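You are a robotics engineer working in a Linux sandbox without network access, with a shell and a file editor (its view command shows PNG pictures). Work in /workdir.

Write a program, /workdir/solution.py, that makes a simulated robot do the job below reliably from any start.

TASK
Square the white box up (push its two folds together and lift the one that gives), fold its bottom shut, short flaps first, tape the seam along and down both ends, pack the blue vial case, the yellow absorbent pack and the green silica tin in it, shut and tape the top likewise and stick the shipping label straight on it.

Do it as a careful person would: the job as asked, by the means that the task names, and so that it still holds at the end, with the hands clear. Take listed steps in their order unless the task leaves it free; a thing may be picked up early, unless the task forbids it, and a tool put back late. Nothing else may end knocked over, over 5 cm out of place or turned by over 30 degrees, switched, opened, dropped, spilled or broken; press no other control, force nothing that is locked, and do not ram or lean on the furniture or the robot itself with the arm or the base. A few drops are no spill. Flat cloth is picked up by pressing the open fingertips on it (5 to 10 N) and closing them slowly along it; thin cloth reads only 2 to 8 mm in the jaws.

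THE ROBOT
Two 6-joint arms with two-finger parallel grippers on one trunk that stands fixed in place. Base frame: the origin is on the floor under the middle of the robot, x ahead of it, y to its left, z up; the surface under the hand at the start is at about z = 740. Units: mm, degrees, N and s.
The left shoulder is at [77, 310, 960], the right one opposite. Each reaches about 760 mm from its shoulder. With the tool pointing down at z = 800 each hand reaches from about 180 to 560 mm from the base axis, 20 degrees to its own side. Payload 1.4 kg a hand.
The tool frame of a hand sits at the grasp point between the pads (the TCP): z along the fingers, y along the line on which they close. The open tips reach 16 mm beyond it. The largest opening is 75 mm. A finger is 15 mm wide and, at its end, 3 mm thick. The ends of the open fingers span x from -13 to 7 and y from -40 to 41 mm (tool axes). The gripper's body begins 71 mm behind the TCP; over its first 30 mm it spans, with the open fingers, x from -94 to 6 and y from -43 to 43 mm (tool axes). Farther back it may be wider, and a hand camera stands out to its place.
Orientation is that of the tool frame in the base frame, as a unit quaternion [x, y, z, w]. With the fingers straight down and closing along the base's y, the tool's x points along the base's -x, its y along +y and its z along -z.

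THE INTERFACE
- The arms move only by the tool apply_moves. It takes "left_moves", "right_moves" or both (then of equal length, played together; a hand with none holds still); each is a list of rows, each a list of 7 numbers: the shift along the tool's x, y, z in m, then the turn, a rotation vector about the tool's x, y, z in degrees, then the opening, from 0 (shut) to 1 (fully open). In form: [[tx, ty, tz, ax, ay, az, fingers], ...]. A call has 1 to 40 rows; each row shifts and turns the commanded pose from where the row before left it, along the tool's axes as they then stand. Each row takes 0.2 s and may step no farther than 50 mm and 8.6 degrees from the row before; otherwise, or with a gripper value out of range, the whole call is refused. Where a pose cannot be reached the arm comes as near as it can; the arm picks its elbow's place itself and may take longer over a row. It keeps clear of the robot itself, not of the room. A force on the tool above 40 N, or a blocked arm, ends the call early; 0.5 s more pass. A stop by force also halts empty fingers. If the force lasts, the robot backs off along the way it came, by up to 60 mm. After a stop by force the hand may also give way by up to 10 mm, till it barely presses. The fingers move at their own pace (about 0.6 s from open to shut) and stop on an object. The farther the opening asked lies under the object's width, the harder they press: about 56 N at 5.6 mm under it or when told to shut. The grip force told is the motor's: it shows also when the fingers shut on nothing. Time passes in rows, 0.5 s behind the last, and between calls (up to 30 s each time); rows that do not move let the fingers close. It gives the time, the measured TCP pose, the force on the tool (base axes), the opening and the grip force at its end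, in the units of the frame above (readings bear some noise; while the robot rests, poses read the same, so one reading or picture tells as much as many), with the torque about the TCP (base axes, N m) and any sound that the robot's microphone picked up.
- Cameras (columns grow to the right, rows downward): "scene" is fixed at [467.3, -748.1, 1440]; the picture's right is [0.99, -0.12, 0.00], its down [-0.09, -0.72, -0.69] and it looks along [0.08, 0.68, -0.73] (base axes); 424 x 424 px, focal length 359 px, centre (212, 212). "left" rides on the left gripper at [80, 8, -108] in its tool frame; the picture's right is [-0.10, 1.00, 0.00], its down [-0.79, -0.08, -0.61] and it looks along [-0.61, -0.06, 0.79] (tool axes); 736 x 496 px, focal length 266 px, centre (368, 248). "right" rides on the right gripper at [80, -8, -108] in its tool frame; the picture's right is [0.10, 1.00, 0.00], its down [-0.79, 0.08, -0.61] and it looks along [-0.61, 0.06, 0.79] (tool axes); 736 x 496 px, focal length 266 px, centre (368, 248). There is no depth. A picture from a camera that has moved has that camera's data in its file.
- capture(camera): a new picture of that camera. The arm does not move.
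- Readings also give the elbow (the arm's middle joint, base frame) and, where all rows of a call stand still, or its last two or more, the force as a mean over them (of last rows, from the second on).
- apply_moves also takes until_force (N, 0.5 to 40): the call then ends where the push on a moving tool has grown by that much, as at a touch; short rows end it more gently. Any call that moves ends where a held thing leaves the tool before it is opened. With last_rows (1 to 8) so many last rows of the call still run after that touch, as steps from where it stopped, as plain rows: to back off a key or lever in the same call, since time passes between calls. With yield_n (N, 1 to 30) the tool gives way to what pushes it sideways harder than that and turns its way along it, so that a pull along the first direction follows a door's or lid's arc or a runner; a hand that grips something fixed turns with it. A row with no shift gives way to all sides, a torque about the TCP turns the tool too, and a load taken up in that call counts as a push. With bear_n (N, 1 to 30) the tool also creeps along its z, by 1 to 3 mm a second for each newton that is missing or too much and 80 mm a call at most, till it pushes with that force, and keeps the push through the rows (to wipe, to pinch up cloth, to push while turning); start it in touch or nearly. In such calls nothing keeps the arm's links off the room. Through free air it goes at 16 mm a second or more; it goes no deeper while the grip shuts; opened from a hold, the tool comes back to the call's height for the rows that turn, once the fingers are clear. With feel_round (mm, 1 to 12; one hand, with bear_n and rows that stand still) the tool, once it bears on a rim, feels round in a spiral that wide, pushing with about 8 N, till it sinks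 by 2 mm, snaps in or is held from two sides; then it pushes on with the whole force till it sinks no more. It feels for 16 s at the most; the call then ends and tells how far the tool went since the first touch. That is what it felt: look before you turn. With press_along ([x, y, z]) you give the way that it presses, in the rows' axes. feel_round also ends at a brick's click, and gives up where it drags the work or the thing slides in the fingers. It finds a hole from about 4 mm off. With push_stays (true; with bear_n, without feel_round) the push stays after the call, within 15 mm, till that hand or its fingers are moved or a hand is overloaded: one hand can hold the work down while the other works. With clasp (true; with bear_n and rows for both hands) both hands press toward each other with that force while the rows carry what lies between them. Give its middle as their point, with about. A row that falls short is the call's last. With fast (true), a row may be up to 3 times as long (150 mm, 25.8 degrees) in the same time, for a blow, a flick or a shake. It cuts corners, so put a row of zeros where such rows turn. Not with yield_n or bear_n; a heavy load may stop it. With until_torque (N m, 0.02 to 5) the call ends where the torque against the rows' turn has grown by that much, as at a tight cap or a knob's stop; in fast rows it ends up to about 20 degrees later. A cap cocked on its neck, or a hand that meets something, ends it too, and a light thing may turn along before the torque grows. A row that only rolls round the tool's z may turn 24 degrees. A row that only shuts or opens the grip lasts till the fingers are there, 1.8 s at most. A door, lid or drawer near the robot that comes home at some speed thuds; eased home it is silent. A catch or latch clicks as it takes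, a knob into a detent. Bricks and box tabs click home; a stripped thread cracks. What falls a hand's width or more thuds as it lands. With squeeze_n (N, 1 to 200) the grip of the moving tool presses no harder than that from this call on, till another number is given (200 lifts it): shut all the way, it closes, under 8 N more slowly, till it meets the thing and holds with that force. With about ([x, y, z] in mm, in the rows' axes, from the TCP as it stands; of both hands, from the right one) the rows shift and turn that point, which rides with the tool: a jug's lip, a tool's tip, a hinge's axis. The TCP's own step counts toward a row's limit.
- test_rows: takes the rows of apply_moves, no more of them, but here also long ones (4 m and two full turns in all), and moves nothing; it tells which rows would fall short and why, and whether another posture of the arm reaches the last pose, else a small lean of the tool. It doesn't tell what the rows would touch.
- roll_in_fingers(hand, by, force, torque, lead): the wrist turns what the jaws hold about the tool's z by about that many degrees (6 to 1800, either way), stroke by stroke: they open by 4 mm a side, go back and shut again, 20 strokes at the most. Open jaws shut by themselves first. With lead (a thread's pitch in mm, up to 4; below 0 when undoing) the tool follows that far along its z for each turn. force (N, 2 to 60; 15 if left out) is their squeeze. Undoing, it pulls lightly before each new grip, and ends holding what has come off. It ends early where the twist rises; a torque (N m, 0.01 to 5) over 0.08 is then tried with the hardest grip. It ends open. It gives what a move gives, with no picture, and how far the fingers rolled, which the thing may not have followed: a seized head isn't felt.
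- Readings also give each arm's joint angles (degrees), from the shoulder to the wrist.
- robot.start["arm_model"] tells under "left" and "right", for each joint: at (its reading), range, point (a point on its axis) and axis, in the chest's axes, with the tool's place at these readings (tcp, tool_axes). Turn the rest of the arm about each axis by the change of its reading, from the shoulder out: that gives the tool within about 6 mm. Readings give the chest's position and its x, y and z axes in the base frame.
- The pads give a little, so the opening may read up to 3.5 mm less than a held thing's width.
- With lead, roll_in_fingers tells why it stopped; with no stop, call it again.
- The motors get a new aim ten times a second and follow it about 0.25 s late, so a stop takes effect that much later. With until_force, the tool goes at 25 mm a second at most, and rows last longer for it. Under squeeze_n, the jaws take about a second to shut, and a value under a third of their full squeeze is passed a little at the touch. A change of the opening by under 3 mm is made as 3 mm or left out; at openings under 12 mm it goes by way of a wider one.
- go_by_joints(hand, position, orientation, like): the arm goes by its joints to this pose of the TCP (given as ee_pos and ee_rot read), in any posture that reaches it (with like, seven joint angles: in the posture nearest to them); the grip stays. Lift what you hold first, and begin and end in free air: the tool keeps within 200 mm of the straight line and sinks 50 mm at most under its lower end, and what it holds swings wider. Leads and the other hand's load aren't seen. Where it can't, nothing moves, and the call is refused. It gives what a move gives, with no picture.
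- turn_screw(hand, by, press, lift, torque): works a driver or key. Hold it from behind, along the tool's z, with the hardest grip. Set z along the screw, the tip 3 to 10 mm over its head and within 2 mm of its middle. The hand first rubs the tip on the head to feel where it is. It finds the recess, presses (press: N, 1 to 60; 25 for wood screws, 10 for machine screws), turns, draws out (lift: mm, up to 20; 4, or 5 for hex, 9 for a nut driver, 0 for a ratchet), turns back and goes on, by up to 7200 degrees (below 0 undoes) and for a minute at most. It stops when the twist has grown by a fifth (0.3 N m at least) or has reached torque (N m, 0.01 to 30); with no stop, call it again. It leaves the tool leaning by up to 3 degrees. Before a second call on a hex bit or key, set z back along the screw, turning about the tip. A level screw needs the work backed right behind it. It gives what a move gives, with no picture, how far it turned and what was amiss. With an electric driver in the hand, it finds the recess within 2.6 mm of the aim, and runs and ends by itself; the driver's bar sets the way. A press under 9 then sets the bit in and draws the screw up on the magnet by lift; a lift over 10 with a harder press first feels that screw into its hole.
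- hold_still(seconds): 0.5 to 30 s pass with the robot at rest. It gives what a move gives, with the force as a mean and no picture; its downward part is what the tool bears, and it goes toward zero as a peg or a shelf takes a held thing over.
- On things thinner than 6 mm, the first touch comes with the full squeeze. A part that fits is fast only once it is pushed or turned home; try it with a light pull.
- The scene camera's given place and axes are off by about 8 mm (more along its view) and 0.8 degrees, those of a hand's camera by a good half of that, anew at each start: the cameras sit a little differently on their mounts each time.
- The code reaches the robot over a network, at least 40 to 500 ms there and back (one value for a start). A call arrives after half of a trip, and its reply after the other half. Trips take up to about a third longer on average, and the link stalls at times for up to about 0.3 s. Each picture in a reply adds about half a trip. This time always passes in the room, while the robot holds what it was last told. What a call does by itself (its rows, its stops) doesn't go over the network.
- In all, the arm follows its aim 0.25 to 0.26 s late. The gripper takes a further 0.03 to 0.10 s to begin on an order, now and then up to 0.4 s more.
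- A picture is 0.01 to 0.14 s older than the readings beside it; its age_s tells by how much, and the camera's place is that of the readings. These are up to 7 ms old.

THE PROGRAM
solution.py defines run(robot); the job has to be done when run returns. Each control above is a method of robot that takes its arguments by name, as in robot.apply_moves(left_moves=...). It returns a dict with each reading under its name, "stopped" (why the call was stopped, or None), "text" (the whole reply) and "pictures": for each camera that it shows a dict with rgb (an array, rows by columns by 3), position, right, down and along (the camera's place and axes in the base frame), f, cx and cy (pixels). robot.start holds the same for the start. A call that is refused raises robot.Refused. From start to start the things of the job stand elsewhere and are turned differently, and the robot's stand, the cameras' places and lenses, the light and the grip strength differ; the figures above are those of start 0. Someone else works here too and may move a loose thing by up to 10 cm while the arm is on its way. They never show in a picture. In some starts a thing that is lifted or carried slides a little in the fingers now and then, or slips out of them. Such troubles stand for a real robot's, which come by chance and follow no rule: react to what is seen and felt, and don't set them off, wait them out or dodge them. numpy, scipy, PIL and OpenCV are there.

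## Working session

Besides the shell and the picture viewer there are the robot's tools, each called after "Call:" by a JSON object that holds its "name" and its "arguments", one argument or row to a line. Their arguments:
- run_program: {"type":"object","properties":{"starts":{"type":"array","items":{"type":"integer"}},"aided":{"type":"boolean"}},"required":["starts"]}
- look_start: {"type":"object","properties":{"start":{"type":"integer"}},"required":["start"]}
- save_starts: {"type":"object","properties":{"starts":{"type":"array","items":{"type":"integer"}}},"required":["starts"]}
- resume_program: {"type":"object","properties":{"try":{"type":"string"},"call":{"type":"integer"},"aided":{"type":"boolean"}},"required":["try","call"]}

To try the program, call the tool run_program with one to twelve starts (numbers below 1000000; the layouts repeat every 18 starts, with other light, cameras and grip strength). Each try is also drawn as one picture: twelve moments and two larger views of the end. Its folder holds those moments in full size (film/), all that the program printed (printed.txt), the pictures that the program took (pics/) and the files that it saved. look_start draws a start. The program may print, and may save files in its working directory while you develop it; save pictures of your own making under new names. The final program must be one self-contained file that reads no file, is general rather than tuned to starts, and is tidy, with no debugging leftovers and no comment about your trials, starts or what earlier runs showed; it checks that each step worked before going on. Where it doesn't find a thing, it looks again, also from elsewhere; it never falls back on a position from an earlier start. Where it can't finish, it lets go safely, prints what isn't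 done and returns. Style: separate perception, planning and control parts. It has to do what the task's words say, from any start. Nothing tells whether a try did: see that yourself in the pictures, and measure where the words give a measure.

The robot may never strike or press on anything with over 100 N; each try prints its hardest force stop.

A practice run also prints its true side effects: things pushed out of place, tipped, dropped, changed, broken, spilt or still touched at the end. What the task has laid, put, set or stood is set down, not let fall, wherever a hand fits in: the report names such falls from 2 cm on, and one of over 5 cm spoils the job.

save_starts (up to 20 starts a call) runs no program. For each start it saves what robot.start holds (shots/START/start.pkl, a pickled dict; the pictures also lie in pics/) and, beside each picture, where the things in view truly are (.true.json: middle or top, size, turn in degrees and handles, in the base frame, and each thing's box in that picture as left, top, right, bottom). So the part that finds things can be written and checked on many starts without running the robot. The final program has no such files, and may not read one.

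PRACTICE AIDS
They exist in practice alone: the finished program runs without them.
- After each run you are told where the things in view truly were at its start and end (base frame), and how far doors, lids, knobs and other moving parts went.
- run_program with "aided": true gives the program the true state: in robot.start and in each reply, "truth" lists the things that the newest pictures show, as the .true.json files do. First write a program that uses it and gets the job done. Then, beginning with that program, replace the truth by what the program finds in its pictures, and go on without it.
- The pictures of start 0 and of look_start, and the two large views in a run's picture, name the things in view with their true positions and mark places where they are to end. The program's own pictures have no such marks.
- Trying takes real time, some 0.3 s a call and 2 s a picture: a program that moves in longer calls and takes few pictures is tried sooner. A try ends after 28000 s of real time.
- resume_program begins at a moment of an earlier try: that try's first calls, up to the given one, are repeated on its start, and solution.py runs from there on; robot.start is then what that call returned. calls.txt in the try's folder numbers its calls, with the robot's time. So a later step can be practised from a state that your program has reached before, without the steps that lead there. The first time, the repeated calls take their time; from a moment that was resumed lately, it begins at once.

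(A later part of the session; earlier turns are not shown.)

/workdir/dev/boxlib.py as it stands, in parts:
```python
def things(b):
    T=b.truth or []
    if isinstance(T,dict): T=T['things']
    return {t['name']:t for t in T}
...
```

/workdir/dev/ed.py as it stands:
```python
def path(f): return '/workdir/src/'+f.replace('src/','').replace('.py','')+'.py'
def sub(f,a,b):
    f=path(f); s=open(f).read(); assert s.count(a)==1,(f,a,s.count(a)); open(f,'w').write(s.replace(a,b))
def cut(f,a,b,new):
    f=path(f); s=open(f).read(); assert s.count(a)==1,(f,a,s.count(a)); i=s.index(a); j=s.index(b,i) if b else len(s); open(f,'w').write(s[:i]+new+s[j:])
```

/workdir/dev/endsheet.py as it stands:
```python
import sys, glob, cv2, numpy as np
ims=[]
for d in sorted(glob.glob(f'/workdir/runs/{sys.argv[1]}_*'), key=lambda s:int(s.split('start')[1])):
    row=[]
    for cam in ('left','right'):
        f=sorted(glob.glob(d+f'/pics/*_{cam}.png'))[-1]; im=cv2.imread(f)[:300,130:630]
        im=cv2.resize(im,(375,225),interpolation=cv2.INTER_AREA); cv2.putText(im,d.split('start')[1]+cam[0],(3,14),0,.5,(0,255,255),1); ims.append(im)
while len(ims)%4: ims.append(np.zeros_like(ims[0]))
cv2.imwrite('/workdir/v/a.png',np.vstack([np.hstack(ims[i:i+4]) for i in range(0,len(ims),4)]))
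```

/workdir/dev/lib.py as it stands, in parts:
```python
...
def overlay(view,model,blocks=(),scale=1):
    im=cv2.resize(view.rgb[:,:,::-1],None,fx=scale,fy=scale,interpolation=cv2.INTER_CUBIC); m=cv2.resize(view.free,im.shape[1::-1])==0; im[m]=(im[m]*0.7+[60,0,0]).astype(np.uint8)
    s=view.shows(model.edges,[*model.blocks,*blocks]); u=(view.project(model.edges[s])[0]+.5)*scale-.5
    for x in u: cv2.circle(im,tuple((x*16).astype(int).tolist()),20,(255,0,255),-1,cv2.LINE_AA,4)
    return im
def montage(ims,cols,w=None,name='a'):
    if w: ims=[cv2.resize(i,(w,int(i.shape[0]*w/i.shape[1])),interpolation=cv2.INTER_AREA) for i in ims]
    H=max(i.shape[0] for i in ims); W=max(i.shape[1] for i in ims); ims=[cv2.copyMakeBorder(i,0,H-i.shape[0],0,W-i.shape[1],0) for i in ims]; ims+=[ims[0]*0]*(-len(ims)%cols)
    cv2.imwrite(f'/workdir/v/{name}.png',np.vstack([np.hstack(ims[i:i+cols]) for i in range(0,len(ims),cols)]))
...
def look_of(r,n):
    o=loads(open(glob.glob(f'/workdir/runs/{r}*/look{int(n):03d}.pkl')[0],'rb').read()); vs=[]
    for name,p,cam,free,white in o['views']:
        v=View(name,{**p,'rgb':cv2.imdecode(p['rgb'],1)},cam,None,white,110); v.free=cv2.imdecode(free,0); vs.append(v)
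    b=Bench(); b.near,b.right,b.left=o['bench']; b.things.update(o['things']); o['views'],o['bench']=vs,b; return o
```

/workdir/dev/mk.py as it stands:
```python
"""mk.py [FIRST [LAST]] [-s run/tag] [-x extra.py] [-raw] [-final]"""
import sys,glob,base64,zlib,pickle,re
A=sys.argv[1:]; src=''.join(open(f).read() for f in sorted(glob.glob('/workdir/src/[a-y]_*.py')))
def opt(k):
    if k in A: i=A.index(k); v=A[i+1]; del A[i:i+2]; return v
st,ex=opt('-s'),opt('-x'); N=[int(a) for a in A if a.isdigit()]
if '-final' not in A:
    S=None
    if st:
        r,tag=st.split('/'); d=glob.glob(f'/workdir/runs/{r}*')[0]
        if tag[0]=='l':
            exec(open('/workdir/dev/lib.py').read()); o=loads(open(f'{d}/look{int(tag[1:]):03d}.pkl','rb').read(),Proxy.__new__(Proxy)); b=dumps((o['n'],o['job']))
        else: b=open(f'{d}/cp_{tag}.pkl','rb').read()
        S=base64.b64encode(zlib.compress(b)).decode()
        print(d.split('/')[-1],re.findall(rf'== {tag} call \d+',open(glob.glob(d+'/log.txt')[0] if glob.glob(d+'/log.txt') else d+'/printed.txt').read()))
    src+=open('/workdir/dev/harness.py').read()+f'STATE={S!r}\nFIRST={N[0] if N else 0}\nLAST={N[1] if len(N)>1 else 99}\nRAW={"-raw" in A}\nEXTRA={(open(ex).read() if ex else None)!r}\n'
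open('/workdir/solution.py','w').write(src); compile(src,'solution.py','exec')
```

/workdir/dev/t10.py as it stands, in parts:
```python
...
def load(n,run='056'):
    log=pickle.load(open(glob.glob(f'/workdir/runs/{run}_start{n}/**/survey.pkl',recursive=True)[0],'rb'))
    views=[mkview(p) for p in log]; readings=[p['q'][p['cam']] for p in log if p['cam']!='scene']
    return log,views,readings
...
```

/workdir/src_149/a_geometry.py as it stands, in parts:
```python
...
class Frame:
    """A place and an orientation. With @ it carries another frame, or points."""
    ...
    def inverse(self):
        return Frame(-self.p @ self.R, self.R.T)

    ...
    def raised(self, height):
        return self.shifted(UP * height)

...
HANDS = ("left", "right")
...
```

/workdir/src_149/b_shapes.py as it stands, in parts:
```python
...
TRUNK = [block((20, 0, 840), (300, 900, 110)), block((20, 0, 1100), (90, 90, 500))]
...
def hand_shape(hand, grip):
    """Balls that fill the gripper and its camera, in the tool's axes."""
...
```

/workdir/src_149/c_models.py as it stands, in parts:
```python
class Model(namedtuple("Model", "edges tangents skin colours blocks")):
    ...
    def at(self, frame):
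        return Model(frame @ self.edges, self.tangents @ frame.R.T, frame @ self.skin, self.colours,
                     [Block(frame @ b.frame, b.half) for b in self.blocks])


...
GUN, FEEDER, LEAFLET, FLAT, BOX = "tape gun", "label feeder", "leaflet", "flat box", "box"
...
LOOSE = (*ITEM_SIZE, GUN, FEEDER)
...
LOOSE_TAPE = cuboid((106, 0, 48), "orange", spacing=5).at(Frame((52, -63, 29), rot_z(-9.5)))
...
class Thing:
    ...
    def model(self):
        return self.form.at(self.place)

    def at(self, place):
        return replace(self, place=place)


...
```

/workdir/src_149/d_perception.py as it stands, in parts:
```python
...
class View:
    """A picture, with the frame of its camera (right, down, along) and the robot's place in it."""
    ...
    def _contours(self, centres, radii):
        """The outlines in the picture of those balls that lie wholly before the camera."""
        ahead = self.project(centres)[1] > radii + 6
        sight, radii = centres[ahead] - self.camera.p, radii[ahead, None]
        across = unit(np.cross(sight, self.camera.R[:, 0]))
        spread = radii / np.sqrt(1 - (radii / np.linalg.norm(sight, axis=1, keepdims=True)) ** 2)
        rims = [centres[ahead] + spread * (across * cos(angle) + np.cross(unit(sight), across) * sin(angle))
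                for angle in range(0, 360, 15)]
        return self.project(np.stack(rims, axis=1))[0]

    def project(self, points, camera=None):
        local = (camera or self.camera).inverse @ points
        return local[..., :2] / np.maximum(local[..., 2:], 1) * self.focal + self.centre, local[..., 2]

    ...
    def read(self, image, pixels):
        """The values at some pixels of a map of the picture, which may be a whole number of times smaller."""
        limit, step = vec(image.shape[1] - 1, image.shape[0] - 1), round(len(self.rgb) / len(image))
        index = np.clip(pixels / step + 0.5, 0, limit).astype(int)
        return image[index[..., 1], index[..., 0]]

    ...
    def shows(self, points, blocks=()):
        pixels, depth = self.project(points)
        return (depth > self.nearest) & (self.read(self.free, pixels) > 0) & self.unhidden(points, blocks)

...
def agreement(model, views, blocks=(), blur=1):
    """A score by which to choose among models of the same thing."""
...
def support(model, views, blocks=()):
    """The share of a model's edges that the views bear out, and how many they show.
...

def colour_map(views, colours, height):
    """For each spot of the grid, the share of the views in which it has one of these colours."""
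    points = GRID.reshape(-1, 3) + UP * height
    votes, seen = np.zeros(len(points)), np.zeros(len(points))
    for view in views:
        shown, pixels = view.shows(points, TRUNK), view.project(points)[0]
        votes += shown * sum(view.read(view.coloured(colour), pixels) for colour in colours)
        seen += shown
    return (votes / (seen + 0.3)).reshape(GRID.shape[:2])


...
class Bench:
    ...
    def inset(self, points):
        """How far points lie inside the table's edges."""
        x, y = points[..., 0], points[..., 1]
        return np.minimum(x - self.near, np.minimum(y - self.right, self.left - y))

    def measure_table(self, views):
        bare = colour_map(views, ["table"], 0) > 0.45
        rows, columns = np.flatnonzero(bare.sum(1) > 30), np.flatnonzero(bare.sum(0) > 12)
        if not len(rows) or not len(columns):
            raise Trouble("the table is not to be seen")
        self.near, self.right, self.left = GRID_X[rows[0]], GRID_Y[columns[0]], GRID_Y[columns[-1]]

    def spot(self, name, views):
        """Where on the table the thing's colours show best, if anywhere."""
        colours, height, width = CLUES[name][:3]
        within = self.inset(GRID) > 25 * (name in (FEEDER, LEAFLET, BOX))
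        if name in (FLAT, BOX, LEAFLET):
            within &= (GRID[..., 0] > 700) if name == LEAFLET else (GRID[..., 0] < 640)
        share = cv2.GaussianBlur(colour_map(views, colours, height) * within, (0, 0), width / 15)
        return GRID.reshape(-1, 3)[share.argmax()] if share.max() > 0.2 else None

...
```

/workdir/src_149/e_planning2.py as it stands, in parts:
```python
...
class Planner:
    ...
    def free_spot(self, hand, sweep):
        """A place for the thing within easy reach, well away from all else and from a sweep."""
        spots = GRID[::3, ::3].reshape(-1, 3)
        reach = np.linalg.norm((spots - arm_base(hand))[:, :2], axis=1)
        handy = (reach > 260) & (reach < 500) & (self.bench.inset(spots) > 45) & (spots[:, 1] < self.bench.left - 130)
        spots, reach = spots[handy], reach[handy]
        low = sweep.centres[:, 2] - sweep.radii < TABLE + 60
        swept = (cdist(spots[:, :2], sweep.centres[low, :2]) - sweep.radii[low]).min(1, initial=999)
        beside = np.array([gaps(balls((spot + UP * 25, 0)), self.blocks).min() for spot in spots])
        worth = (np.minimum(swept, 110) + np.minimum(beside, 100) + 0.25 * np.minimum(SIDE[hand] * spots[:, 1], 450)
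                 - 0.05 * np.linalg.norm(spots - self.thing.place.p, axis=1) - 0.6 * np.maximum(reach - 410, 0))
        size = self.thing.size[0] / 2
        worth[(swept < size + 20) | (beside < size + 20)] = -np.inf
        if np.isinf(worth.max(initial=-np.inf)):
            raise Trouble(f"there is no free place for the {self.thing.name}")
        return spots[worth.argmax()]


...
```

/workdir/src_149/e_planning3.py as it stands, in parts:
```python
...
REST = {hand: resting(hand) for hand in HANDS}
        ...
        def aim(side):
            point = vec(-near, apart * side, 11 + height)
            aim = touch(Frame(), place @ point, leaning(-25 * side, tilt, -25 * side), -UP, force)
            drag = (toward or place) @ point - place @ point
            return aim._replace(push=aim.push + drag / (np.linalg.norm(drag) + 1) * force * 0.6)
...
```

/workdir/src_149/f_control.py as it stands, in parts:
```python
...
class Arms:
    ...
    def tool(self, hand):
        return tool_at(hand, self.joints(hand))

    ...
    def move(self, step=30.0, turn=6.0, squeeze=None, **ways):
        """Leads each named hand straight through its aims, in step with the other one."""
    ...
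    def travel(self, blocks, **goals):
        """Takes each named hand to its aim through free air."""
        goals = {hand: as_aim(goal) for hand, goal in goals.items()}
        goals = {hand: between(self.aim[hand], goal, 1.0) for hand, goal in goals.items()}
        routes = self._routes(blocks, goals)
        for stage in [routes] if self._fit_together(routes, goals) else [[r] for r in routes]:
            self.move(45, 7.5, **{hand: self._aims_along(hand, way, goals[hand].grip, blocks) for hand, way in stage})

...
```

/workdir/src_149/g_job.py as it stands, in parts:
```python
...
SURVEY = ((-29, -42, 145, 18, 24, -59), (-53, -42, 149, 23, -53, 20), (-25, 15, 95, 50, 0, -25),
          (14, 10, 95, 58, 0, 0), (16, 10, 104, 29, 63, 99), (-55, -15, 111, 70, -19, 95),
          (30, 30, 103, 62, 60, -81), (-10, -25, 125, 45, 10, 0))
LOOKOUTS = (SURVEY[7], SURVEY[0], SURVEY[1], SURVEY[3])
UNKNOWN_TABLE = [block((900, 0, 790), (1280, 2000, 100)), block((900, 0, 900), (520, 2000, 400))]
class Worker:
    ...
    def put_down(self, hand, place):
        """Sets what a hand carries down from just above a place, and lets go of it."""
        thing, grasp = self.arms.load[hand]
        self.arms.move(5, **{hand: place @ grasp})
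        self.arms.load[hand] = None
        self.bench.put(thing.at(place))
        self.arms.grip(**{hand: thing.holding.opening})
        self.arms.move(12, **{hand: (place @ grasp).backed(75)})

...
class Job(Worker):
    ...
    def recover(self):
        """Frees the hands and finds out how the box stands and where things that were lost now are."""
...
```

```bash
cd /workdir; export OMP_NUM_THREADS=1; cat > dev/t.py <<'E'
exec(open('/workdir/dev/lib.py').read())
ims=[]
for n in (251,657,687,747):
    try: o=look_of('149_start106',n)
    except Exception as e: print(n,e); continue
    job=o['job']; v=o['views'][0]; grasp=o['load']['right'].grasp; held=job.arms.aim['right'].tool@grasp.inverse
    box=o['things'][BOX]; m=LOOSE_TAPE.at(held)
    sh={s:m.at(Frame(held.R[:,2]*s)) for s in range(-22,23)}
    ag={s:agreement(sh[s],[v],box.model.blocks,2) for s in sh}; b=max(ag,key=ag.get)
    print(n,v.name,b,round(ag[b],1),support(sh[b],[v],box.model.blocks))
    c=v.project(m.edges.mean(0))[0].astype(int); im=overlay(v,sh[b],box.model.blocks,3); x,y=c*3
    ims+= [v.rgb[:,:,::-1], im[max(y-248,0):y+248,max(x-368,0):x+368]]
montage(ims,2,700)
E
python dev/t.py; grep -n "LOOSE_TAPE" -B2 -A12 src/c_models.py | head -60
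```

```text
251 left -2 -4.8 (np.float64(0.67996152342449), 26)
657 left -5 -3.8 (np.float64(0.0), 19)
687 left -14 -6.8 (np.float64(0.0), 12)
747 left -14 -2.3 (np.float64(0.0), 13)
114-
115-# The tape on its way from the roll to the roller.
116:LOOSE_TAPE = cuboid((106, 0, 48), "orange", spacing=5).at(Frame((52, -63, 29), rot_z(-9.5)))
117-FEEDER_BODY = cuboid((107, 118, 73), "dark", (4.7, 0, 36.5))
118-MODELS = {
119-    CASE: cuboid(ITEM_SIZE[CASE], "blue", (0, 0, 19), 7),
120-    PACK: cuboid(ITEM_SIZE[PACK], "yellow", (0, 0, 15), 7),
121-    TIN: drum(24, 36, "green", (0, 0, 18)),
122-    GUN: gun_model(),
123-    FEEDER: joined(FEEDER_BODY, cuboid(LABEL_SIZE, "white", LABEL_PLACE, 6)),
124-    BARE_FEEDER: FEEDER_BODY,
125-    LABEL: cuboid(LABEL_SIZE + 25 * UP, "white", -12 * UP),     # with the room into which it droops
126-    LEAFLET: cuboid((297, 420, 0), "grey", spacing=20).at(placing((-148.5, 0, 0), ZERO, rot_y(-63))),
127-    FLAT: flat_box_model(),
128-}
```

View /workdir/v/a.png

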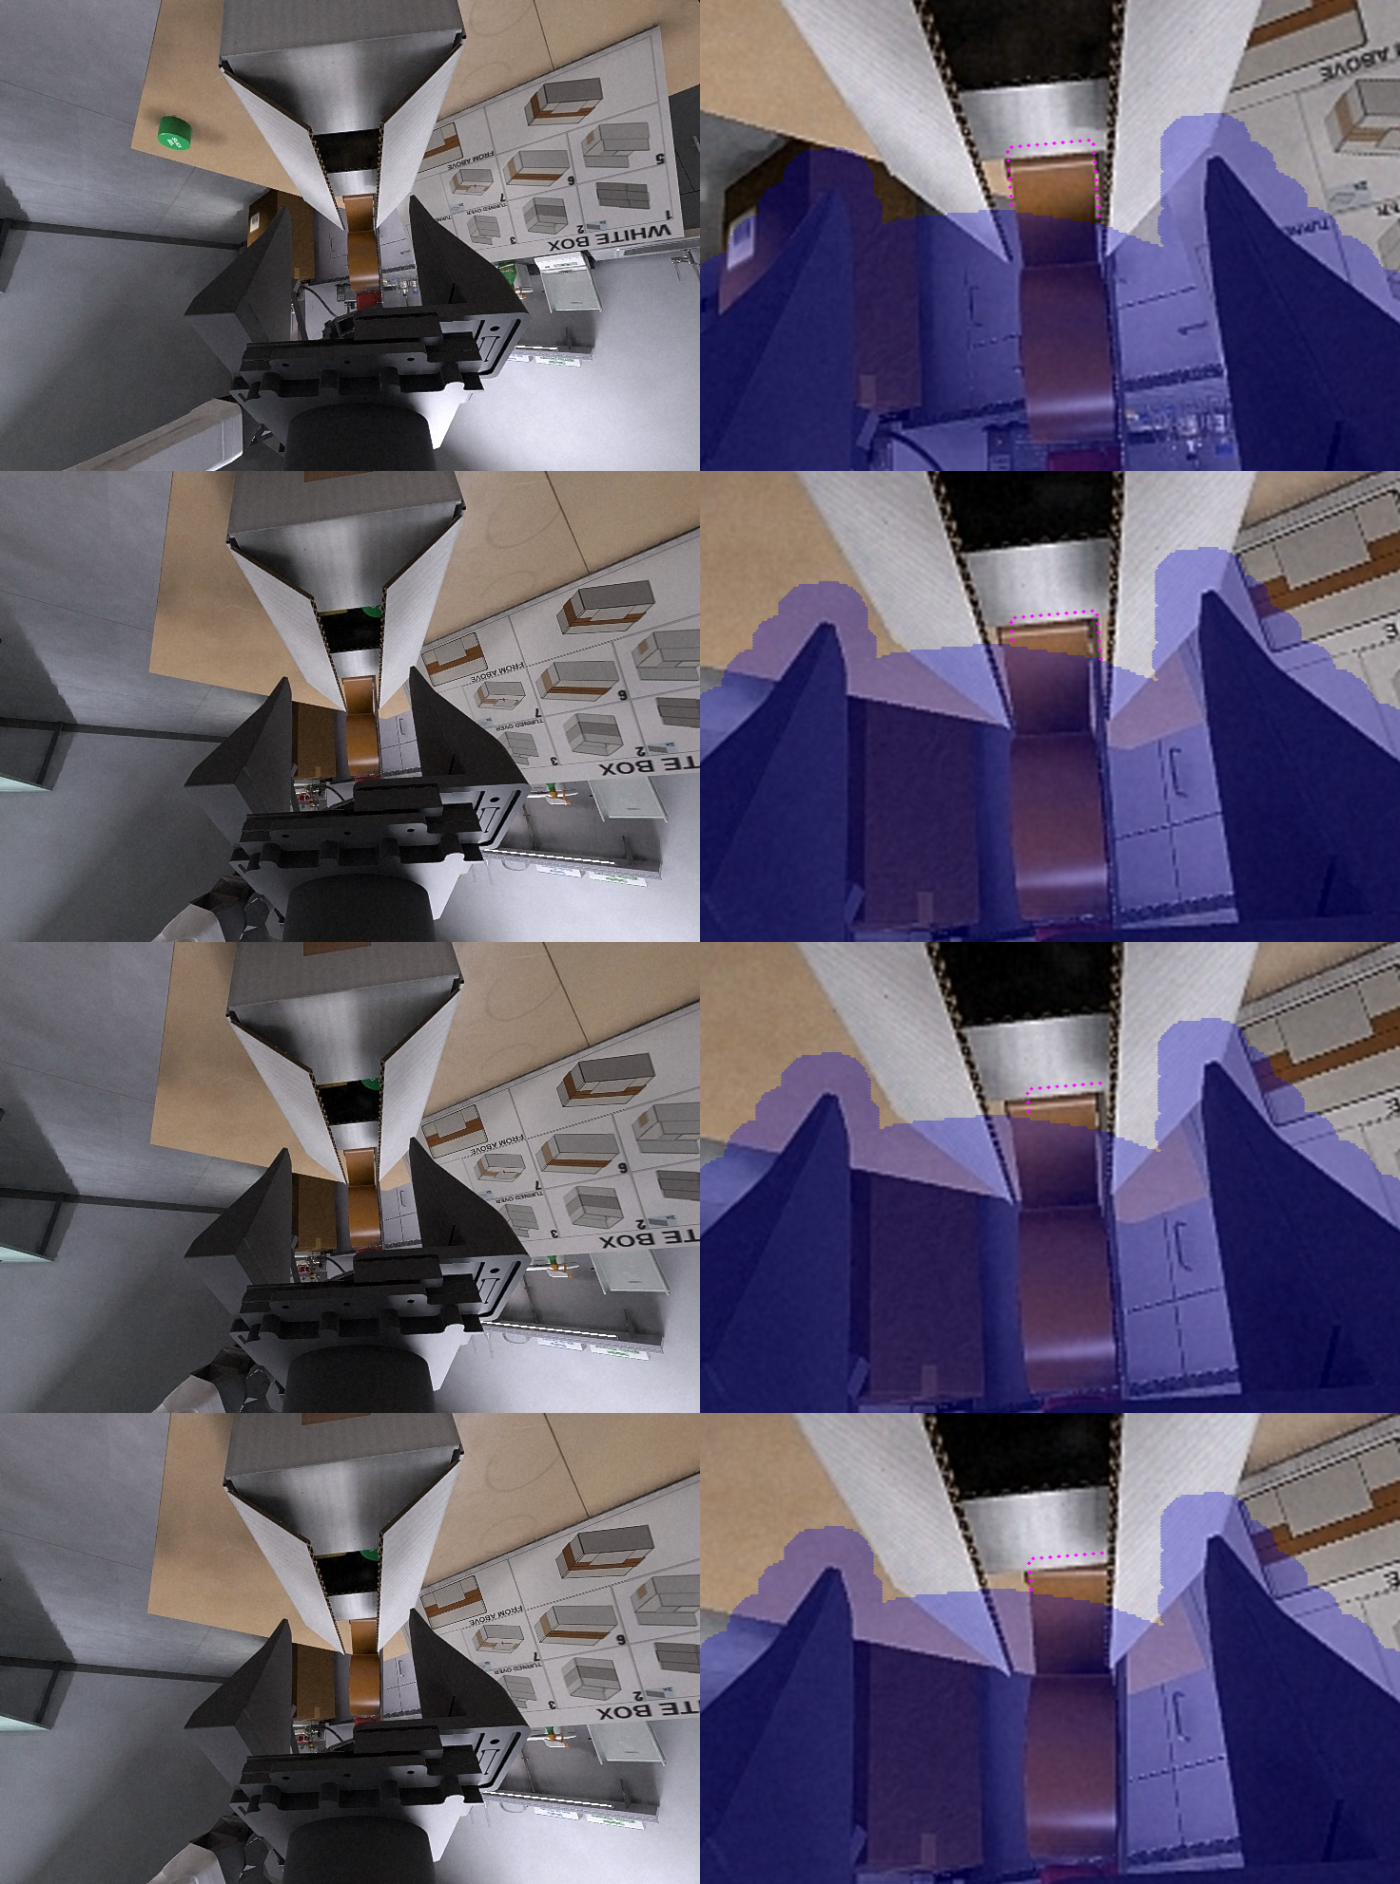

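```bash
cd /workdir; export OMP_NUM_THREADS=1; sed -n '/^def arm_shape/,/^def guarded/p' src/b_shapes.py; sed -n 1,40p src/b_shapes.py; cat > dev/t.py <<'E'
exec(open('/workdir/dev/lib.py').read())
import re
for d in sorted(glob.glob('/workdir/runs/1[34]*/log.txt')):
    r=d.split('/')[-2]
    for n in re.findall(r'\[(\d+)\] fit_across',open(d).read()):
        try: o=look_of(r,int(n)-1)
        except Exception as e: continue
        job=o['job']; v=o['views'][0]; grasp=o['load']['right'].grasp; held=job.arms.aim['right'].tool@grasp.inverse
        box=o['things'][BOX]; m=LOOSE_TAPE.at(held); out=[]
        for mode in (0,1):
            if mode: v=View(v.name,v.picture,v.camera,None,v.white)
            sh={s:m.at(Frame(held.R[:,2]*s)) for s in range(-22,23)}
            ag={s:agreement(sh[s],[v],box.model.blocks,2) for s in sh}; b=max(ag,key=ag.get); s=support(sh[b],[v],box.model.blocks)
            out.append(f'{b:3d} {s[0]:.2f} {s[1]}')
        print(r,n,*out,sep=' | ')
E
python dev/t.py
```

```text
def arm_shape(hand, q, grip):
    frames = chain(hand, q)
    links = [carried(frames[k], shape) for k, shape in ARM_LINKS.items()]
    return balls(carried(frames[-1], hand_shape(hand, grip)), *links)


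def guarded(hand, q, shape):


# ======================================================================================
# Models of the robot and the things
# ======================================================================================

Block = namedtuple("Block", "frame half")
Balls = namedtuple("Balls", "centres radii")


def block(centre, size, R=EYE):
    return Block(Frame(centre, R), np.asarray(size, float) / 2)


def balls(*groups):
    """Joins groups of centres, each with one radius or with its own radii."""
    groups = [(np.atleast_2d(centres), radius) for centres, radius in groups]
    return Balls(np.vstack([c for c, _ in groups]),
                 np.concatenate([np.zeros(len(c)) + radius for c, radius in groups]))


def carried(frame, shape):
    return Balls(frame @ shape.centres, shape.radii)


def gaps(shape, blocks):
    """The distance from the nearest ball of the shape to each block."""
    places, halves = np.array([(b.frame.p, b.half) for b in blocks]).transpose(1, 0, 2)[..., None]
    local = np.array([b.frame.R.T for b in blocks]) @ (shape.centres.T.copy() - places)
    beyond = np.abs(local) - halves
    distance = np.sqrt((np.maximum(beyond, 0) ** 2).sum(1)) + np.minimum(beyond.max(1), 0)
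    return (distance - shape.radii).min(1)


def gap_between(a, b):
    """The room between two arms, with an allowance that grows with the thickness of their parts."""
    def facing(shape, other):
        low, high = (other.centres.T - other.radii).min(1), (other.centres.T + other.radii).max(1)
        distance = np.linalg.norm(shape.centres - np.clip(shape.centres, low, high), axis=1) - shape.radii
        return distance < max(distance.min() + 1, 80)
130_start68 | 221 |  -3 0.66 61 |  -3 0.66 61
130_start68 | 523 |   2 0.63 60 |   2 0.63 60
130_start69 | 198 |   1 0.65 62 |   1 0.65 62
130_start69 | 546 |   5 0.63 60 |   5 0.63 60
130_start70 | 226 |  -3 0.73 62 |  -3 0.73 62
130_start70 | 512 |  -5 0.70 57 |  -5 0.70 57
130_start71 | 222 |  -9 0.78 56 |  -9 0.78 56
130_start71 | 517 |  -7 0.82 57 |  -7 0.82 57
130_start72 | 207 |  -3 0.68 62 |  -3 0.68 62
130_start72 | 501 |  -4 0.70 62 |  -4 0.70 62
130_start73 | 208 |  -6 0.67 58 |  -6 0.67 58
130_start73 | 490 |  -6 0.65 56 |  -6 0.65 56
130_start74 | 223 |  -6 0.67 60 |  -6 0.67 60
130_start74 | 522 |   4 0.78 62 |   4 0.78 62
130_start75 | 228 |   5 0.72 62 |   5 0.72 62
130_start75 | 500 |   9 0.72 56 |   9 0.72 56
130_start76 | 238 |  -3 0.73 62 |  -3 0.73 62
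130_start76 | 530 |  -2 0.71 62 |  -2 0.71 62
130_start76 | 575 |   0 0.65 54 |   0 0.65 54
130_start77 | 195 |   3 0.63 62 |   3 0.63 62
130_start77 | 464 |   8 0.76 60 |   8 0.76 60
132_start78 | 283 |  -8 0.75 54 |  -8 0.75 54
132_start78 | 626 |   3 0.81 62 |   3 0.81 62
132_start79 | 282 |  -5 0.73 57 |  -5 0.73 57
132_start79 | 317 |  -6 0.70 52 |  -6 0.70 52
132_start79 | 645 |   4 0.71 62 |   4 0.71 62
132_start80 | 225 |  -1 0.68 62 |  -1 0.68 62
132_start80 | 560 |  -3 0.81 61 |  -3 0.81 61
132_start81 | 256 |  -3 0.73 62 |  -3 0.73 62
132_start81 | 566 |   3 0.75 62 |   3 0.75 62
132_start82 | 220 |   1 0.68 62 |   1 0.68 62
132_start82 | 547 |   2 0.63 62 |   2 0.63 62
132_start83 | 247 |   2 0.68 62 |   2 0.68 62
132_start83 | 601 |   3 0.78 62 |   3 0.78 62
132_start84 | 223 |  -1 0.73 62 |  -1 0.73 62
132_start84 | 556 |   1 0.82 62 |   1 0.82 62
132_start85 | 263 |   0 0.72 62 |   0 0.72 62
132_start85 | 582 |   4 0.80 62 |   4 0.80 62
134_start89 | 232 |  -1 0.76 62 |  -1 0.76 62
134_start89 | 597 |  -3 0.75 59 |  -3 0.75 59
142_start104 | 229 |  -1 0.74 62 |  -1 0.74 62
142_start104 | 572 |   2 0.83 62 |   2 0.83 62
142_start105 | 286 | -16 0.67 52 | -16 0.67 52
142_start105 | 606 |   5 0.76 61 |   5 0.76 61
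142_start110 | 304 |  -2 0.83 62 |  -2 0.83 62
142_start110 | 648 |   0 0.76 62 |   0 0.76 62
142_start122 | 217 |  -2 0.76 62 |  -2 0.76 62
142_start122 | 537 |   1 0.81 62 |   1 0.81 62
142_start140 | 240 |  -2 0.69 62 |  -2 0.69 62
142_start140 | 574 |   2 0.63 62 |   2 0.63 62
149_start106 | 252 |  -2 0.68 26 |  -3 0.75 62
149_start106 | 658 |  -5 0.00 19 |   1 0.85 62
149_start106 | 688 | -14 0.00 12 |  -3 0.81 62
149_start106 | 748 | -14 0.00 13 | -10 0.63 52
149_start106 | 778 |  -6 0.00 17 |   1 0.70 62
149_start115 | 245 |   0 0.70 62 |   0 0.70 62
149_start116 | 221 |  -2 0.73 61 |  -2 0.73 61
149_start116 | 593 |   3 0.75 62 |   3 0.75 62
149_start116 | 632 |  -2 0.71 53 |  -2 0.71 53
149_start117 | 263 |  -3 0.83 62 |  -3 0.83 62
149_start117 | 627 |   0 0.78 62 |   0 0.78 62
149_start118 | 217 |  -3 0.71 61 |  -3 0.71 61
149_start118 | 591 |   3 0.66 61 |   3 0.66 61
149_start119 | 248 |  -3 0.73 62 |  -3 0.73 62
149_start119 | 283 |   3 0.68 60 |   3 0.68 60
149_start119 | 626 |   4 0.75 62 |   4 0.75 62
149_start120 | 238 |   0 0.71 62 |   0 0.71 62
149_start120 | 556 |   3 0.71 62 |   3 0.71 62
149_start121 | 232 |  -2 0.64 62 |  -2 0.64 62
149_start121 | 540 |   0 0.70 62 |   0 0.70 62
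149_start126 | 279 |   1 0.79 62 |   1 0.79 62
149_start126 | 678 |  -7 0.71 57 |  -7 0.71 57
149_start141 | 221 |   1 0.75 62 |   1 0.75 62
149_start141 | 589 |   0 0.66 62 |   0 0.66 62
```

```bash
cd /workdir; export OMP_NUM_THREADS=1; sed -n '/^def hand_shape/,/^def arm_shape/p' src/b_shapes.py; cat > dev/t.py <<'E'
exec(open('/workdir/dev/lib.py').read())
for r,n in (('149_start106',657),('149_start115',244)):
    o=look_of(r,n); job=o['job']
    for h in HANDS:
        s=hand_shape(h,1.0); L=job.eyes.mounts[h].inverse@s.centres
        print(r,h,[(tuple(c.round().astype(int).tolist()),int(R),round(float(l[2]-R),1)) for c,R,l in zip(s.centres,s.radii,L) if R>0 and -12<l[2]-R<25])
o=look_of('149_start115',244); v=o['views'][0]; o2=look_of('149_start106',657); montage([overlay(v,LOOSE_TAPE),overlay(o2['views'][0],LOOSE_TAPE)],2)
E
python dev/t.py
```

```text
def hand_shape(hand, grip):
    """Balls that fill the gripper and its camera, in the tool's axes."""
    finger = FINGER + vec(0, grip * FULL_OPENING / 2, 0)
    camera = camera_mount(hand).p
    return balls((finger, 0), (finger * vec(1, -1, 1), 0), (PALM, 7),
                 (line((-10, 0, -112), camera, 10), 6), (camera + vec(2, 0, -2), 17),
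                 (line((-44, 0, -125), (-44, 0, -166), 14), 35))


def arm_shape(hand, q, grip):
149_start106 left [((53, 6, -109), 6, 22.2), ((62, 6, -109), 6, 16.9), ((71, 7, -108), 6, 11.7), ((80, 8, -108), 6, 6.4), ((82, 8, -110), 17, -7.4), ((-44, 0, -152), 35, 19.1), ((-44, 0, -166), 35, 8.3)]
149_start106 right [((26, -3, -110), 6, 24.9), ((35, -4, -110), 6, 19.7), ((44, -5, -110), 6, 14.5), ((53, -6, -109), 6, 9.3), ((62, -6, -109), 6, 4.0), ((71, -7, -108), 6, -1.2), ((80, -8, -108), 6, -6.4), ((-44, 0, -139), 35, 16.4), ((-44, 0, -152), 35, 5.6), ((-44, 0, -166), 35, -5.2)]
149_start115 left [((35, 4, -110), 6, 20.1), ((44, 5, -110), 6, 14.9), ((53, 6, -109), 6, 9.7), ((62, 6, -109), 6, 4.4), ((71, 7, -108), 6, -0.8), ((80, 8, -108), 6, -6.0), ((-44, 0, -139), 35, 17.0), ((-44, 0, -152), 35, 6.2), ((-44, 0, -166), 35, -4.6)]
149_start115 right [((44, -5, -110), 6, 22.0), ((53, -6, -109), 6, 16.8), ((62, -6, -109), 6, 11.6), ((71, -7, -108), 6, 6.4), ((80, -8, -108), 6, 1.2), ((-44, 0, -139), 35, 23.9), ((-44, 0, -152), 35, 13.0), ((-44, 0, -166), 35, 2.2)]
```

View /workdir/v/a.png

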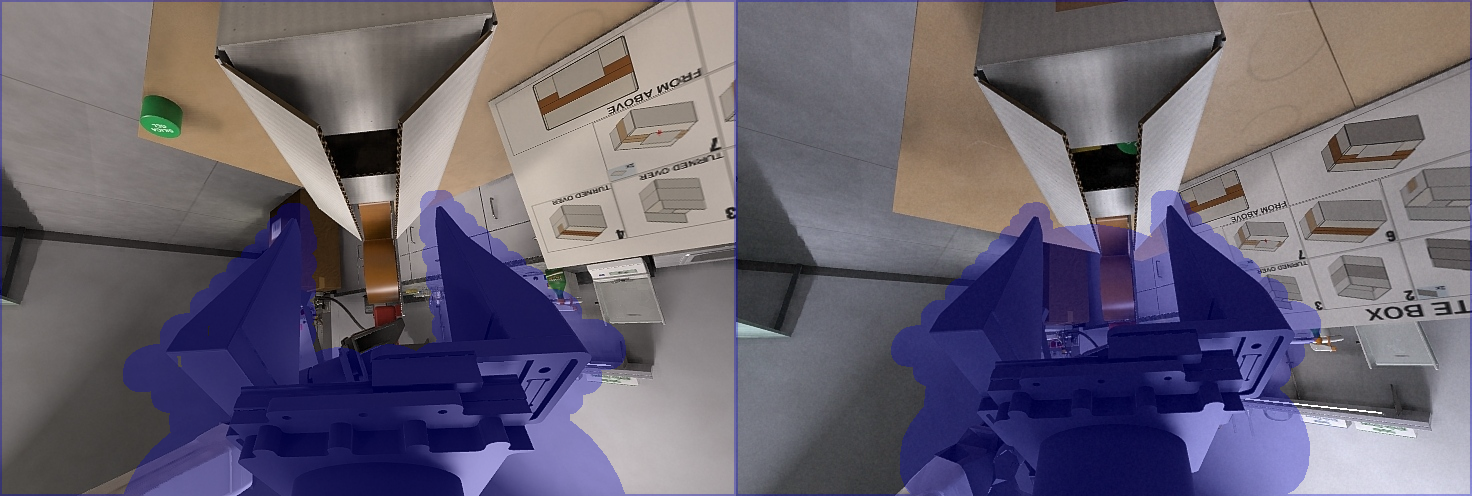

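```bash
cd /workdir; export OMP_NUM_THREADS=1; cat > dev/t.py <<'E'
from ed import *
sub('d_perception','''        """The outlines in the picture of those balls that lie wholly before the camera."""
        ahead = self.project(centres)[1] > radii + 6
''','''        """The outlines in the picture of those balls that lie wholly before the camera and are no part of it."""
        ahead = (self.project(centres)[1] > radii + 6) & (np.linalg.norm(centres - self.camera.p, axis=1) > radii + 35)
''')
sub('d_perception','''def colour_map(views, colours, height):
    """For each spot of the grid, the share of the views in which it has one of these colours."""''','''def colour_map(views, colours, height, blocks):
    """For each spot of the grid, the share of the views showing it in which it has one of these colours."""''')
sub('d_perception','view.shows(points, TRUNK), view.project(points)[0]','view.shows(points, blocks), view.project(points)[0]')
sub('d_perception','colour_map(views, ["table"], 0) > 0.45','colour_map(views, ["table"], 0, TRUNK) > 0.45')
sub('d_perception','''        share = cv2.GaussianBlur(colour_map(views, colours, height) * within, (0, 0), width / 15)''','''        hiding = self.things[BOX].model.blocks if BOX in self.things and name in LOOSE else []
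        share = cv2.GaussianBlur(colour_map(views, colours, height, TRUNK + hiding) * within, (0, 0), width / 15)''')
sub('g_job','''LOOKOUTS = (SURVEY[7], SURVEY[0], SURVEY[1], SURVEY[3])''','''LOOKOUTS = (SURVEY[7], SURVEY[0], SURVEY[1], SURVEY[3], (25, -48, 135, 60, -4, -102), (63, -35, 140, 62, 37, -94))''')
sub('g_job','''        thing, grasp = self.arms.load[hand]
        self.travel(**{**REST, hand: (thing.place @ grasp).raised(60)})''','''        thing, grasp = self.arms.load[hand]
        self.arms.move(**{hand: self.arms.aim[hand]})
        self.travel(**{**REST, hand: (thing.place @ grasp).raised(60)})''')
sub('e_planning2','''        spots, reach = spots[handy], reach[handy]
''','''        spots, reach = spots[handy], reach[handy]
''')
sub('e_planning2','''                 - 0.05 * np.linalg.norm(spots - self.thing.place.p, axis=1) - 0.6 * np.maximum(reach - 410, 0))''','''                 + 0.7 * np.minimum(self.bench.inset(spots), 90) - 0.6 * np.maximum(reach - 410, 0)
                 - 0.05 * np.linalg.norm(spots - self.thing.place.p, axis=1))''')
E
PYTHONPATH=dev python dev/t.py; grep -n "LOOSE =" src/*.py; grep -n "colour_map" src/*.py dev/dry*.py; python dev/endsheet.py 149
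```

```text
src/c_models.py:86:LOOSE = (*ITEM_SIZE, GUN, FEEDER)
src/d_perception.py:482:def colour_map(views, colours, height, blocks):
src/d_perception.py:534:        bare = colour_map(views, ["table"], 0, TRUNK) > 0.45
src/d_perception.py:547:        share = cv2.GaussianBlur(colour_map(views, colours, height, TRUNK + hiding) * within, (0, 0), width / 15)
```

View /workdir/v/a.png

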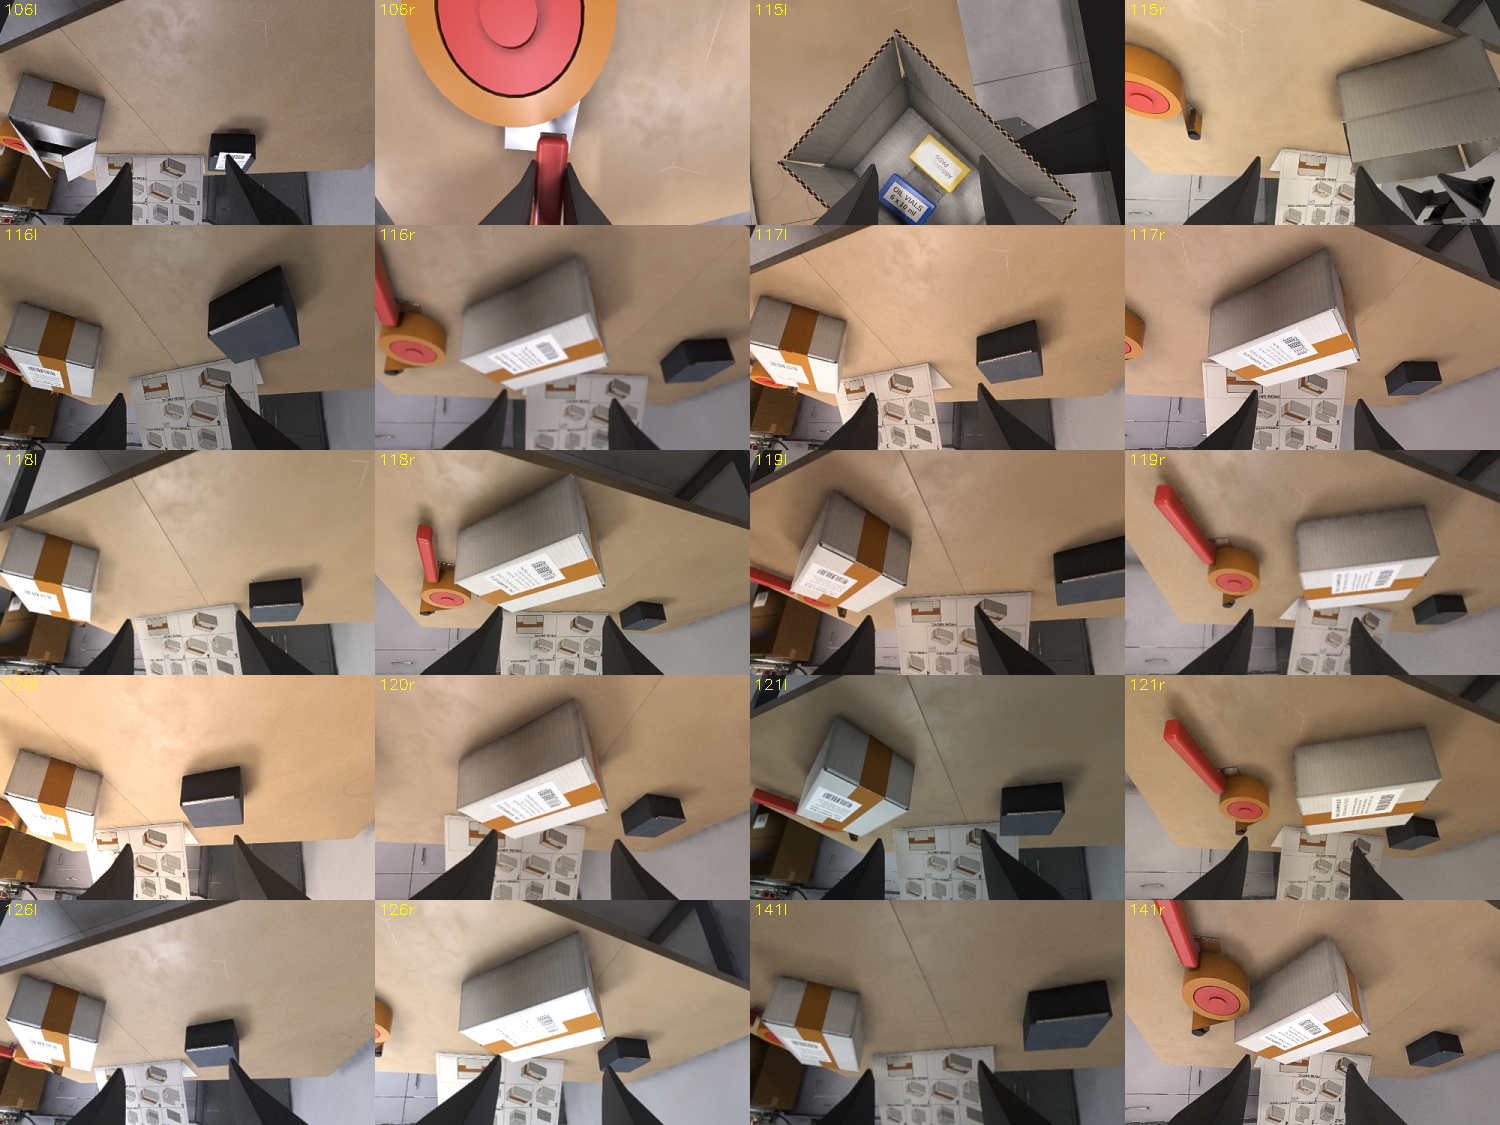

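```bash
cd /workdir; python dev/mk.py 8 9 -s 149_start115/r423 ; cat > dev/x5.py <<'E'
JOB.recover()
E
python dev/mk.py 8 9 -s 149_start115/r423 -x dev/x5.py; awk '$1>=590 && $1<=604' runs/149_start116/moves.txt | cut -c1-250;  awk '$1>=245 && $1<=256' runs/149_start119/moves.txt | cut -c1-250; awk '$1>=283 && $1<=290' runs/149_start119/moves.txt | cut -c1-250
```

```text
149_start115 ['== r423 call 423']
149_start115 ['== r423 call 423']
590 tape 34r | r at [659 -305 1006] off [0.3 -0.9 -1.9] 1d ask [0 0 0] push [2 1 5] F [6 -3 -4] w 21.8 | l at [446 -111 945] off [-1. 0.2 -3.9] 1d ask [0 0 0] push [-1 2 3] F [4 -3 1] w 75.0
594 start_tape 3r | l at [450 -124 941] off [-0.4 -0.5 0.7] 0d ask [0 0 0] push [0 0 -1] F [-4 7 -2] w 75.0 | r at [626 -301 821] off [2.3 -0.7 2.7] 1d ask [0 0 0] push [2 2 2] F [-5 2 -5] w 21.8
595 start_tape 31r | l at [464 -138 846] off [-4.5 4.4 -9.4] 2d ask [0 0 -26] push [-2 2 -20] F [0 0 26] w 74.4
597 start_tape 45r | r at [583 -259 868] off [-1.7 2.1 -0.7] 0d ask [0 0 0] push [1 -1 4] F [5 -1 -3] w 21.8
600 withdraw 2r | l at [462 -137 841] off [4.6 -4.7 11.4] 2d ask [0 0 0] push [2 -2 -8] F [0 0 10] w 74.9
601 withdraw 10r | l at [432 -105 908] off [0.8 -1. -1.9] 0d ask [0 0 0] push [-1 1 3] F [4 -6 0] w 75.0
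602 put_back 31r | l at [319 222 984] off [113.6 -328.8 -77.7] 31d ask [0 0 0] push [-1 1 3] F [4 -6 0] w 75.0 | r at [502 -507 807] off [125.2 236.8 237.7] 164d ask [0 0 0] push [1 1 2] F [-1 0 0] w 21.8
245 tape 30r | r at [656 -307 1079] off [1.8 -0.9 -1.5] 0d ask [0 0 0] push [-1 -1 5] F [7 -2 -3] w 21.7 | l at [420 -124 1018] off [0.4 -2.2 1.5] 1d ask [0 0 0] push [0 0 0] F [-2 4 -1] w 75.0
249 start_tape 1r | l at [417 -120 1014] off [0.2 -2.4 3.2] 0d ask [0 0 0] push [2 -1 -2] F [-3 5 -4] w 75.0 | r at [613 -300 894] off [-0.7 0.6 -1.6] 0d ask [0 0 0] push [1 0 4] F [7 -3 -2] w 21.7
250 start_tape 31r | l at [431 -134 919] off [-6. 1.6 -8.8] 2d ask [0 0 -26] push [-1 2 -20] F [0 1 24] w 74.4
252 start_tape 45r | r at [569 -260 941] off [-1.4 1.3 -1.5] 1d ask [0 0 0] push [1 -1 5] F [6 -3 -2] w 21.7
255 withdraw 2r | l at [429 -135 915] off [7.3 -7.4 12.5] 3d ask [0 0 0] push [0 -1 -6] F [0 0 9] w 74.7
256 withdraw 11r | l at [394 -102 979] off [-0. 0.3 -0.7] 0d ask [0 0 0] push [0 0 1] F [5 -5 2] w 75.0
284 start_tape 1r | l at [416 -121 1014] off [0.1 -0.9 1.8] 0d ask [0 0 0] push [0 0 -1] F [-3 5 -2] w 75.0 | r at [615 -305 894] off [0.7 -0.4 1.9] 1d ask [0 0 0] push [1 0 3] F [-6 2 -6] w 21.7
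285 start_tape 31r | l at [431 -135 919] off [-6.9 4.4 -9.6] 2d ask [0 0 -26] push [0 1 -21] F [0 1 24] w 74.4
287 start_tape 45r | r at [571 -265 941] off [-1.7 2.8 -0.6] 1d ask [0 0 0] push [1 -1 5] F [5 -2 -2] w 21.7
288 start_tape 26r | r at [511 -210 931] off [13. -5.3 1.9] 2d ask [0 0 -6] push [-1 -1 0] F [3 -2 4] w 21.7
289 start_tape 14r | l at [431 -135 954] off [0.2 -1.6 1.6] 0d ask [0 0 0] push [0 0 -1] F [-3 5 -2] w 75.0 | r at [511 -210 931] off [12.4 -4.7 2. ] 2d ask [0 0 -6] push [-1 -1 0] F [3 -2 4] w 21.7
290 start_tape 12r | l at [499 -126 960] off [-0.3 0.5 -3.6] 1d ask [0 0 0] push [-1 3 1] F [6 -4 1] w 45.0
```

Call:
{"name": "resume_program", "arguments": {
  "try": "149_start115",
  "call": 423
}}

```text
start 115: the program ran to its end; ended at 1000 s after 62 calls; force stops 0; side effects: none; picture: runs/150_start115/film.png
truly, at the start (base frame, mm): white box middle [489.0, 38.0, 742.0], turned -109.0 degrees; blue vial case middle [489.0, 252.0, 759.0], turned 105.0 degrees; white box inside top [446.0, 53.0, 818.0], turned -109.0 degrees; yellow absorbent pack middle [377.0, 250.0, 755.0], turned -12.0 degrees; green silica tin middle [418.0, -256.0, 758.0], turned -96.0 degrees; shipping label middle [611.0, 263.0, 815.0], turned -80.0 degrees; white box back bottom flap middle [356.0, -75.0, 751.0], turned to 0.0 degrees (shut 90.0, open 0.0); white box right bottom flap middle [348.0, -109.0, 744.0], turned to -0.0 degrees (shut 90.0, open 0.0); white box back wall middle [440.0, -104.0, 751.0], turned to 178.0 degrees (shut 90.0, open 0.0); white box right wall middle [428.0, -137.0, 744.0], turned to 2.0 degrees (shut 90.0, open 0.0); white box left bottom flap middle [420.0, 99.0, 748.0], turned to 0.0 degrees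 (shut 90.0, open 0.0); white box front bottom flap middle [405.0, 67.0, 742.0], turned to 0.0 degrees (shut 90.0, open 0.0); white box back top flap middle [524.0, -133.0, 751.0], turned to 0.0 degrees (shut 90.0, open 0.0); white box right top flap middle [509.0, -165.0, 744.0], turned to -0.0 degrees (shut 90.0, open 0.0); white box left wall middle [500.0, 71.0, 748.0], turned to 2.0 degrees (shut 90.0, open 0.0); label feeder middle [636.0, 268.0, 777.0], turned -80.0 degrees
truly, at the end (base frame, mm): white box middle [493.0, 73.0, 792.0], turned -55.0 degrees; blue vial case middle [471.0, 50.0, 766.0], turned 131.0 degrees; white box inside top [430.0, 28.0, 748.0], turned -55.0 degrees; yellow absorbent pack middle [408.0, 1.0, 762.0], turned -53.0 degrees; green silica tin middle [454.0, 53.0, 803.0], turned -19.0 degrees; shipping label middle [611.0, 263.0, 815.0], turned -80.0 degrees; white box back top flap middle [370.0, -19.0, 881.0], turned to 0.9 degrees (shut 90.0, open 0.0); white box front top flap middle [493.0, 72.0, 881.0], turned to 0.8 degrees (shut 90.0, open 0.0); white box right top flap middle [495.0, -62.0, 877.0], turned to 3.7 degrees (shut 90.0, open 0.0); white box left top flap middle [366.0, 119.0, 877.0], turned to -1.4 degrees (shut 90.0, open 0.0); white box back wall middle [370.0, -19.0, 792.0], turned to 91.3 degrees (shut 90.0, open 0.0); white box left wall middle [366.0, 118.0, 792.0], turned to 88.7 degrees (shut 90.0, open 0.0); white box right wall middle [496.0, -64.0, 792.0], turned to 88.7 degrees (shut 90.0, open 0.0); white box back bottom flap middle [401.0, 3.0, 742.0], turned to 90.1 degrees (shut 90.0, open 0.0); white box front bottom flap middle [462.0, 50.0, 742.0], turned to 90.1 degrees (shut 90.0,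 open 0.0); white box left bottom flap middle [389.0, 87.0, 746.0], turned to 89.8 degrees (shut 90.0, open 0.0)
truly, parts that move: white box back bottom flap turns from 90 (shut) to 0 (open) degrees: 0 at the start, -0.9 to 90.3 on the way, 90.1 at the end; white box right bottom flap turns from 90 (shut) to 0 (open) degrees: -0 at the start, -0.5 to 133.5 on the way, 89.8 at the end; white box back wall turns from 90 (shut) to 0 (open) degrees: 178 at the start, 45.9 to 178 on the way, 91.3 at the end; white box right wall turns from 90 (shut) to 0 (open) degrees: 2 at the start, 2 to 134.1 on the way, 88.7 at the end; white box left bottom flap turns from 90 (shut) to 0 (open) degrees: 0 at the start, -0.8 to 153.1 on the way, 89.8 at the end; white box front bottom flap turns from 90 (shut) to 0 (open) degrees: 0 at the start, -1 to 90.3 on the way, 90.1 at the end; white box back top flap turns from 90 (shut) to 0 (open) degrees: 0 at the start, 0 to 7.7 on the way, 0.9 at the end; white box right top flap turns from 90 (shut) to 0 (open) degrees: -0 at the start, -0.6 to 14.1 on the way, 3.7 at the end
== r423 call 423 t=0
  [433] box (429,37,128) tip0 lean0 [0,0,0,0] T  1s
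  [436] ca tin NOT FOUND, guess  T  0s
  [440] ca tin NOT FOUND, guess  T  1s
  [444] ca tin NOT FOUND, guess  T  1s
  [448] ca tin NOT FOUND, guess  T  1s
  [452] ca tin NOT FOUND, guess  T  1s
  [456] ca tin (341,-451,-0) T  2s
== 8 call 456 t=944
   pack the green silica tin
 packing  w1.2 0s  
  [462] ca tin (348,-456,-0) T  0s
  [466] ca tin (348,-455,-0) T  0s
  [473] box (429,39,128) tip0 lean0 [0,0,0,0] T  0s
 peering  w0.1 0s  
  [483] box (428,36,127) tip0 lean0 [0,0,0,0] T  0s
== 9 call 485 t=1000
END cpu 11
```

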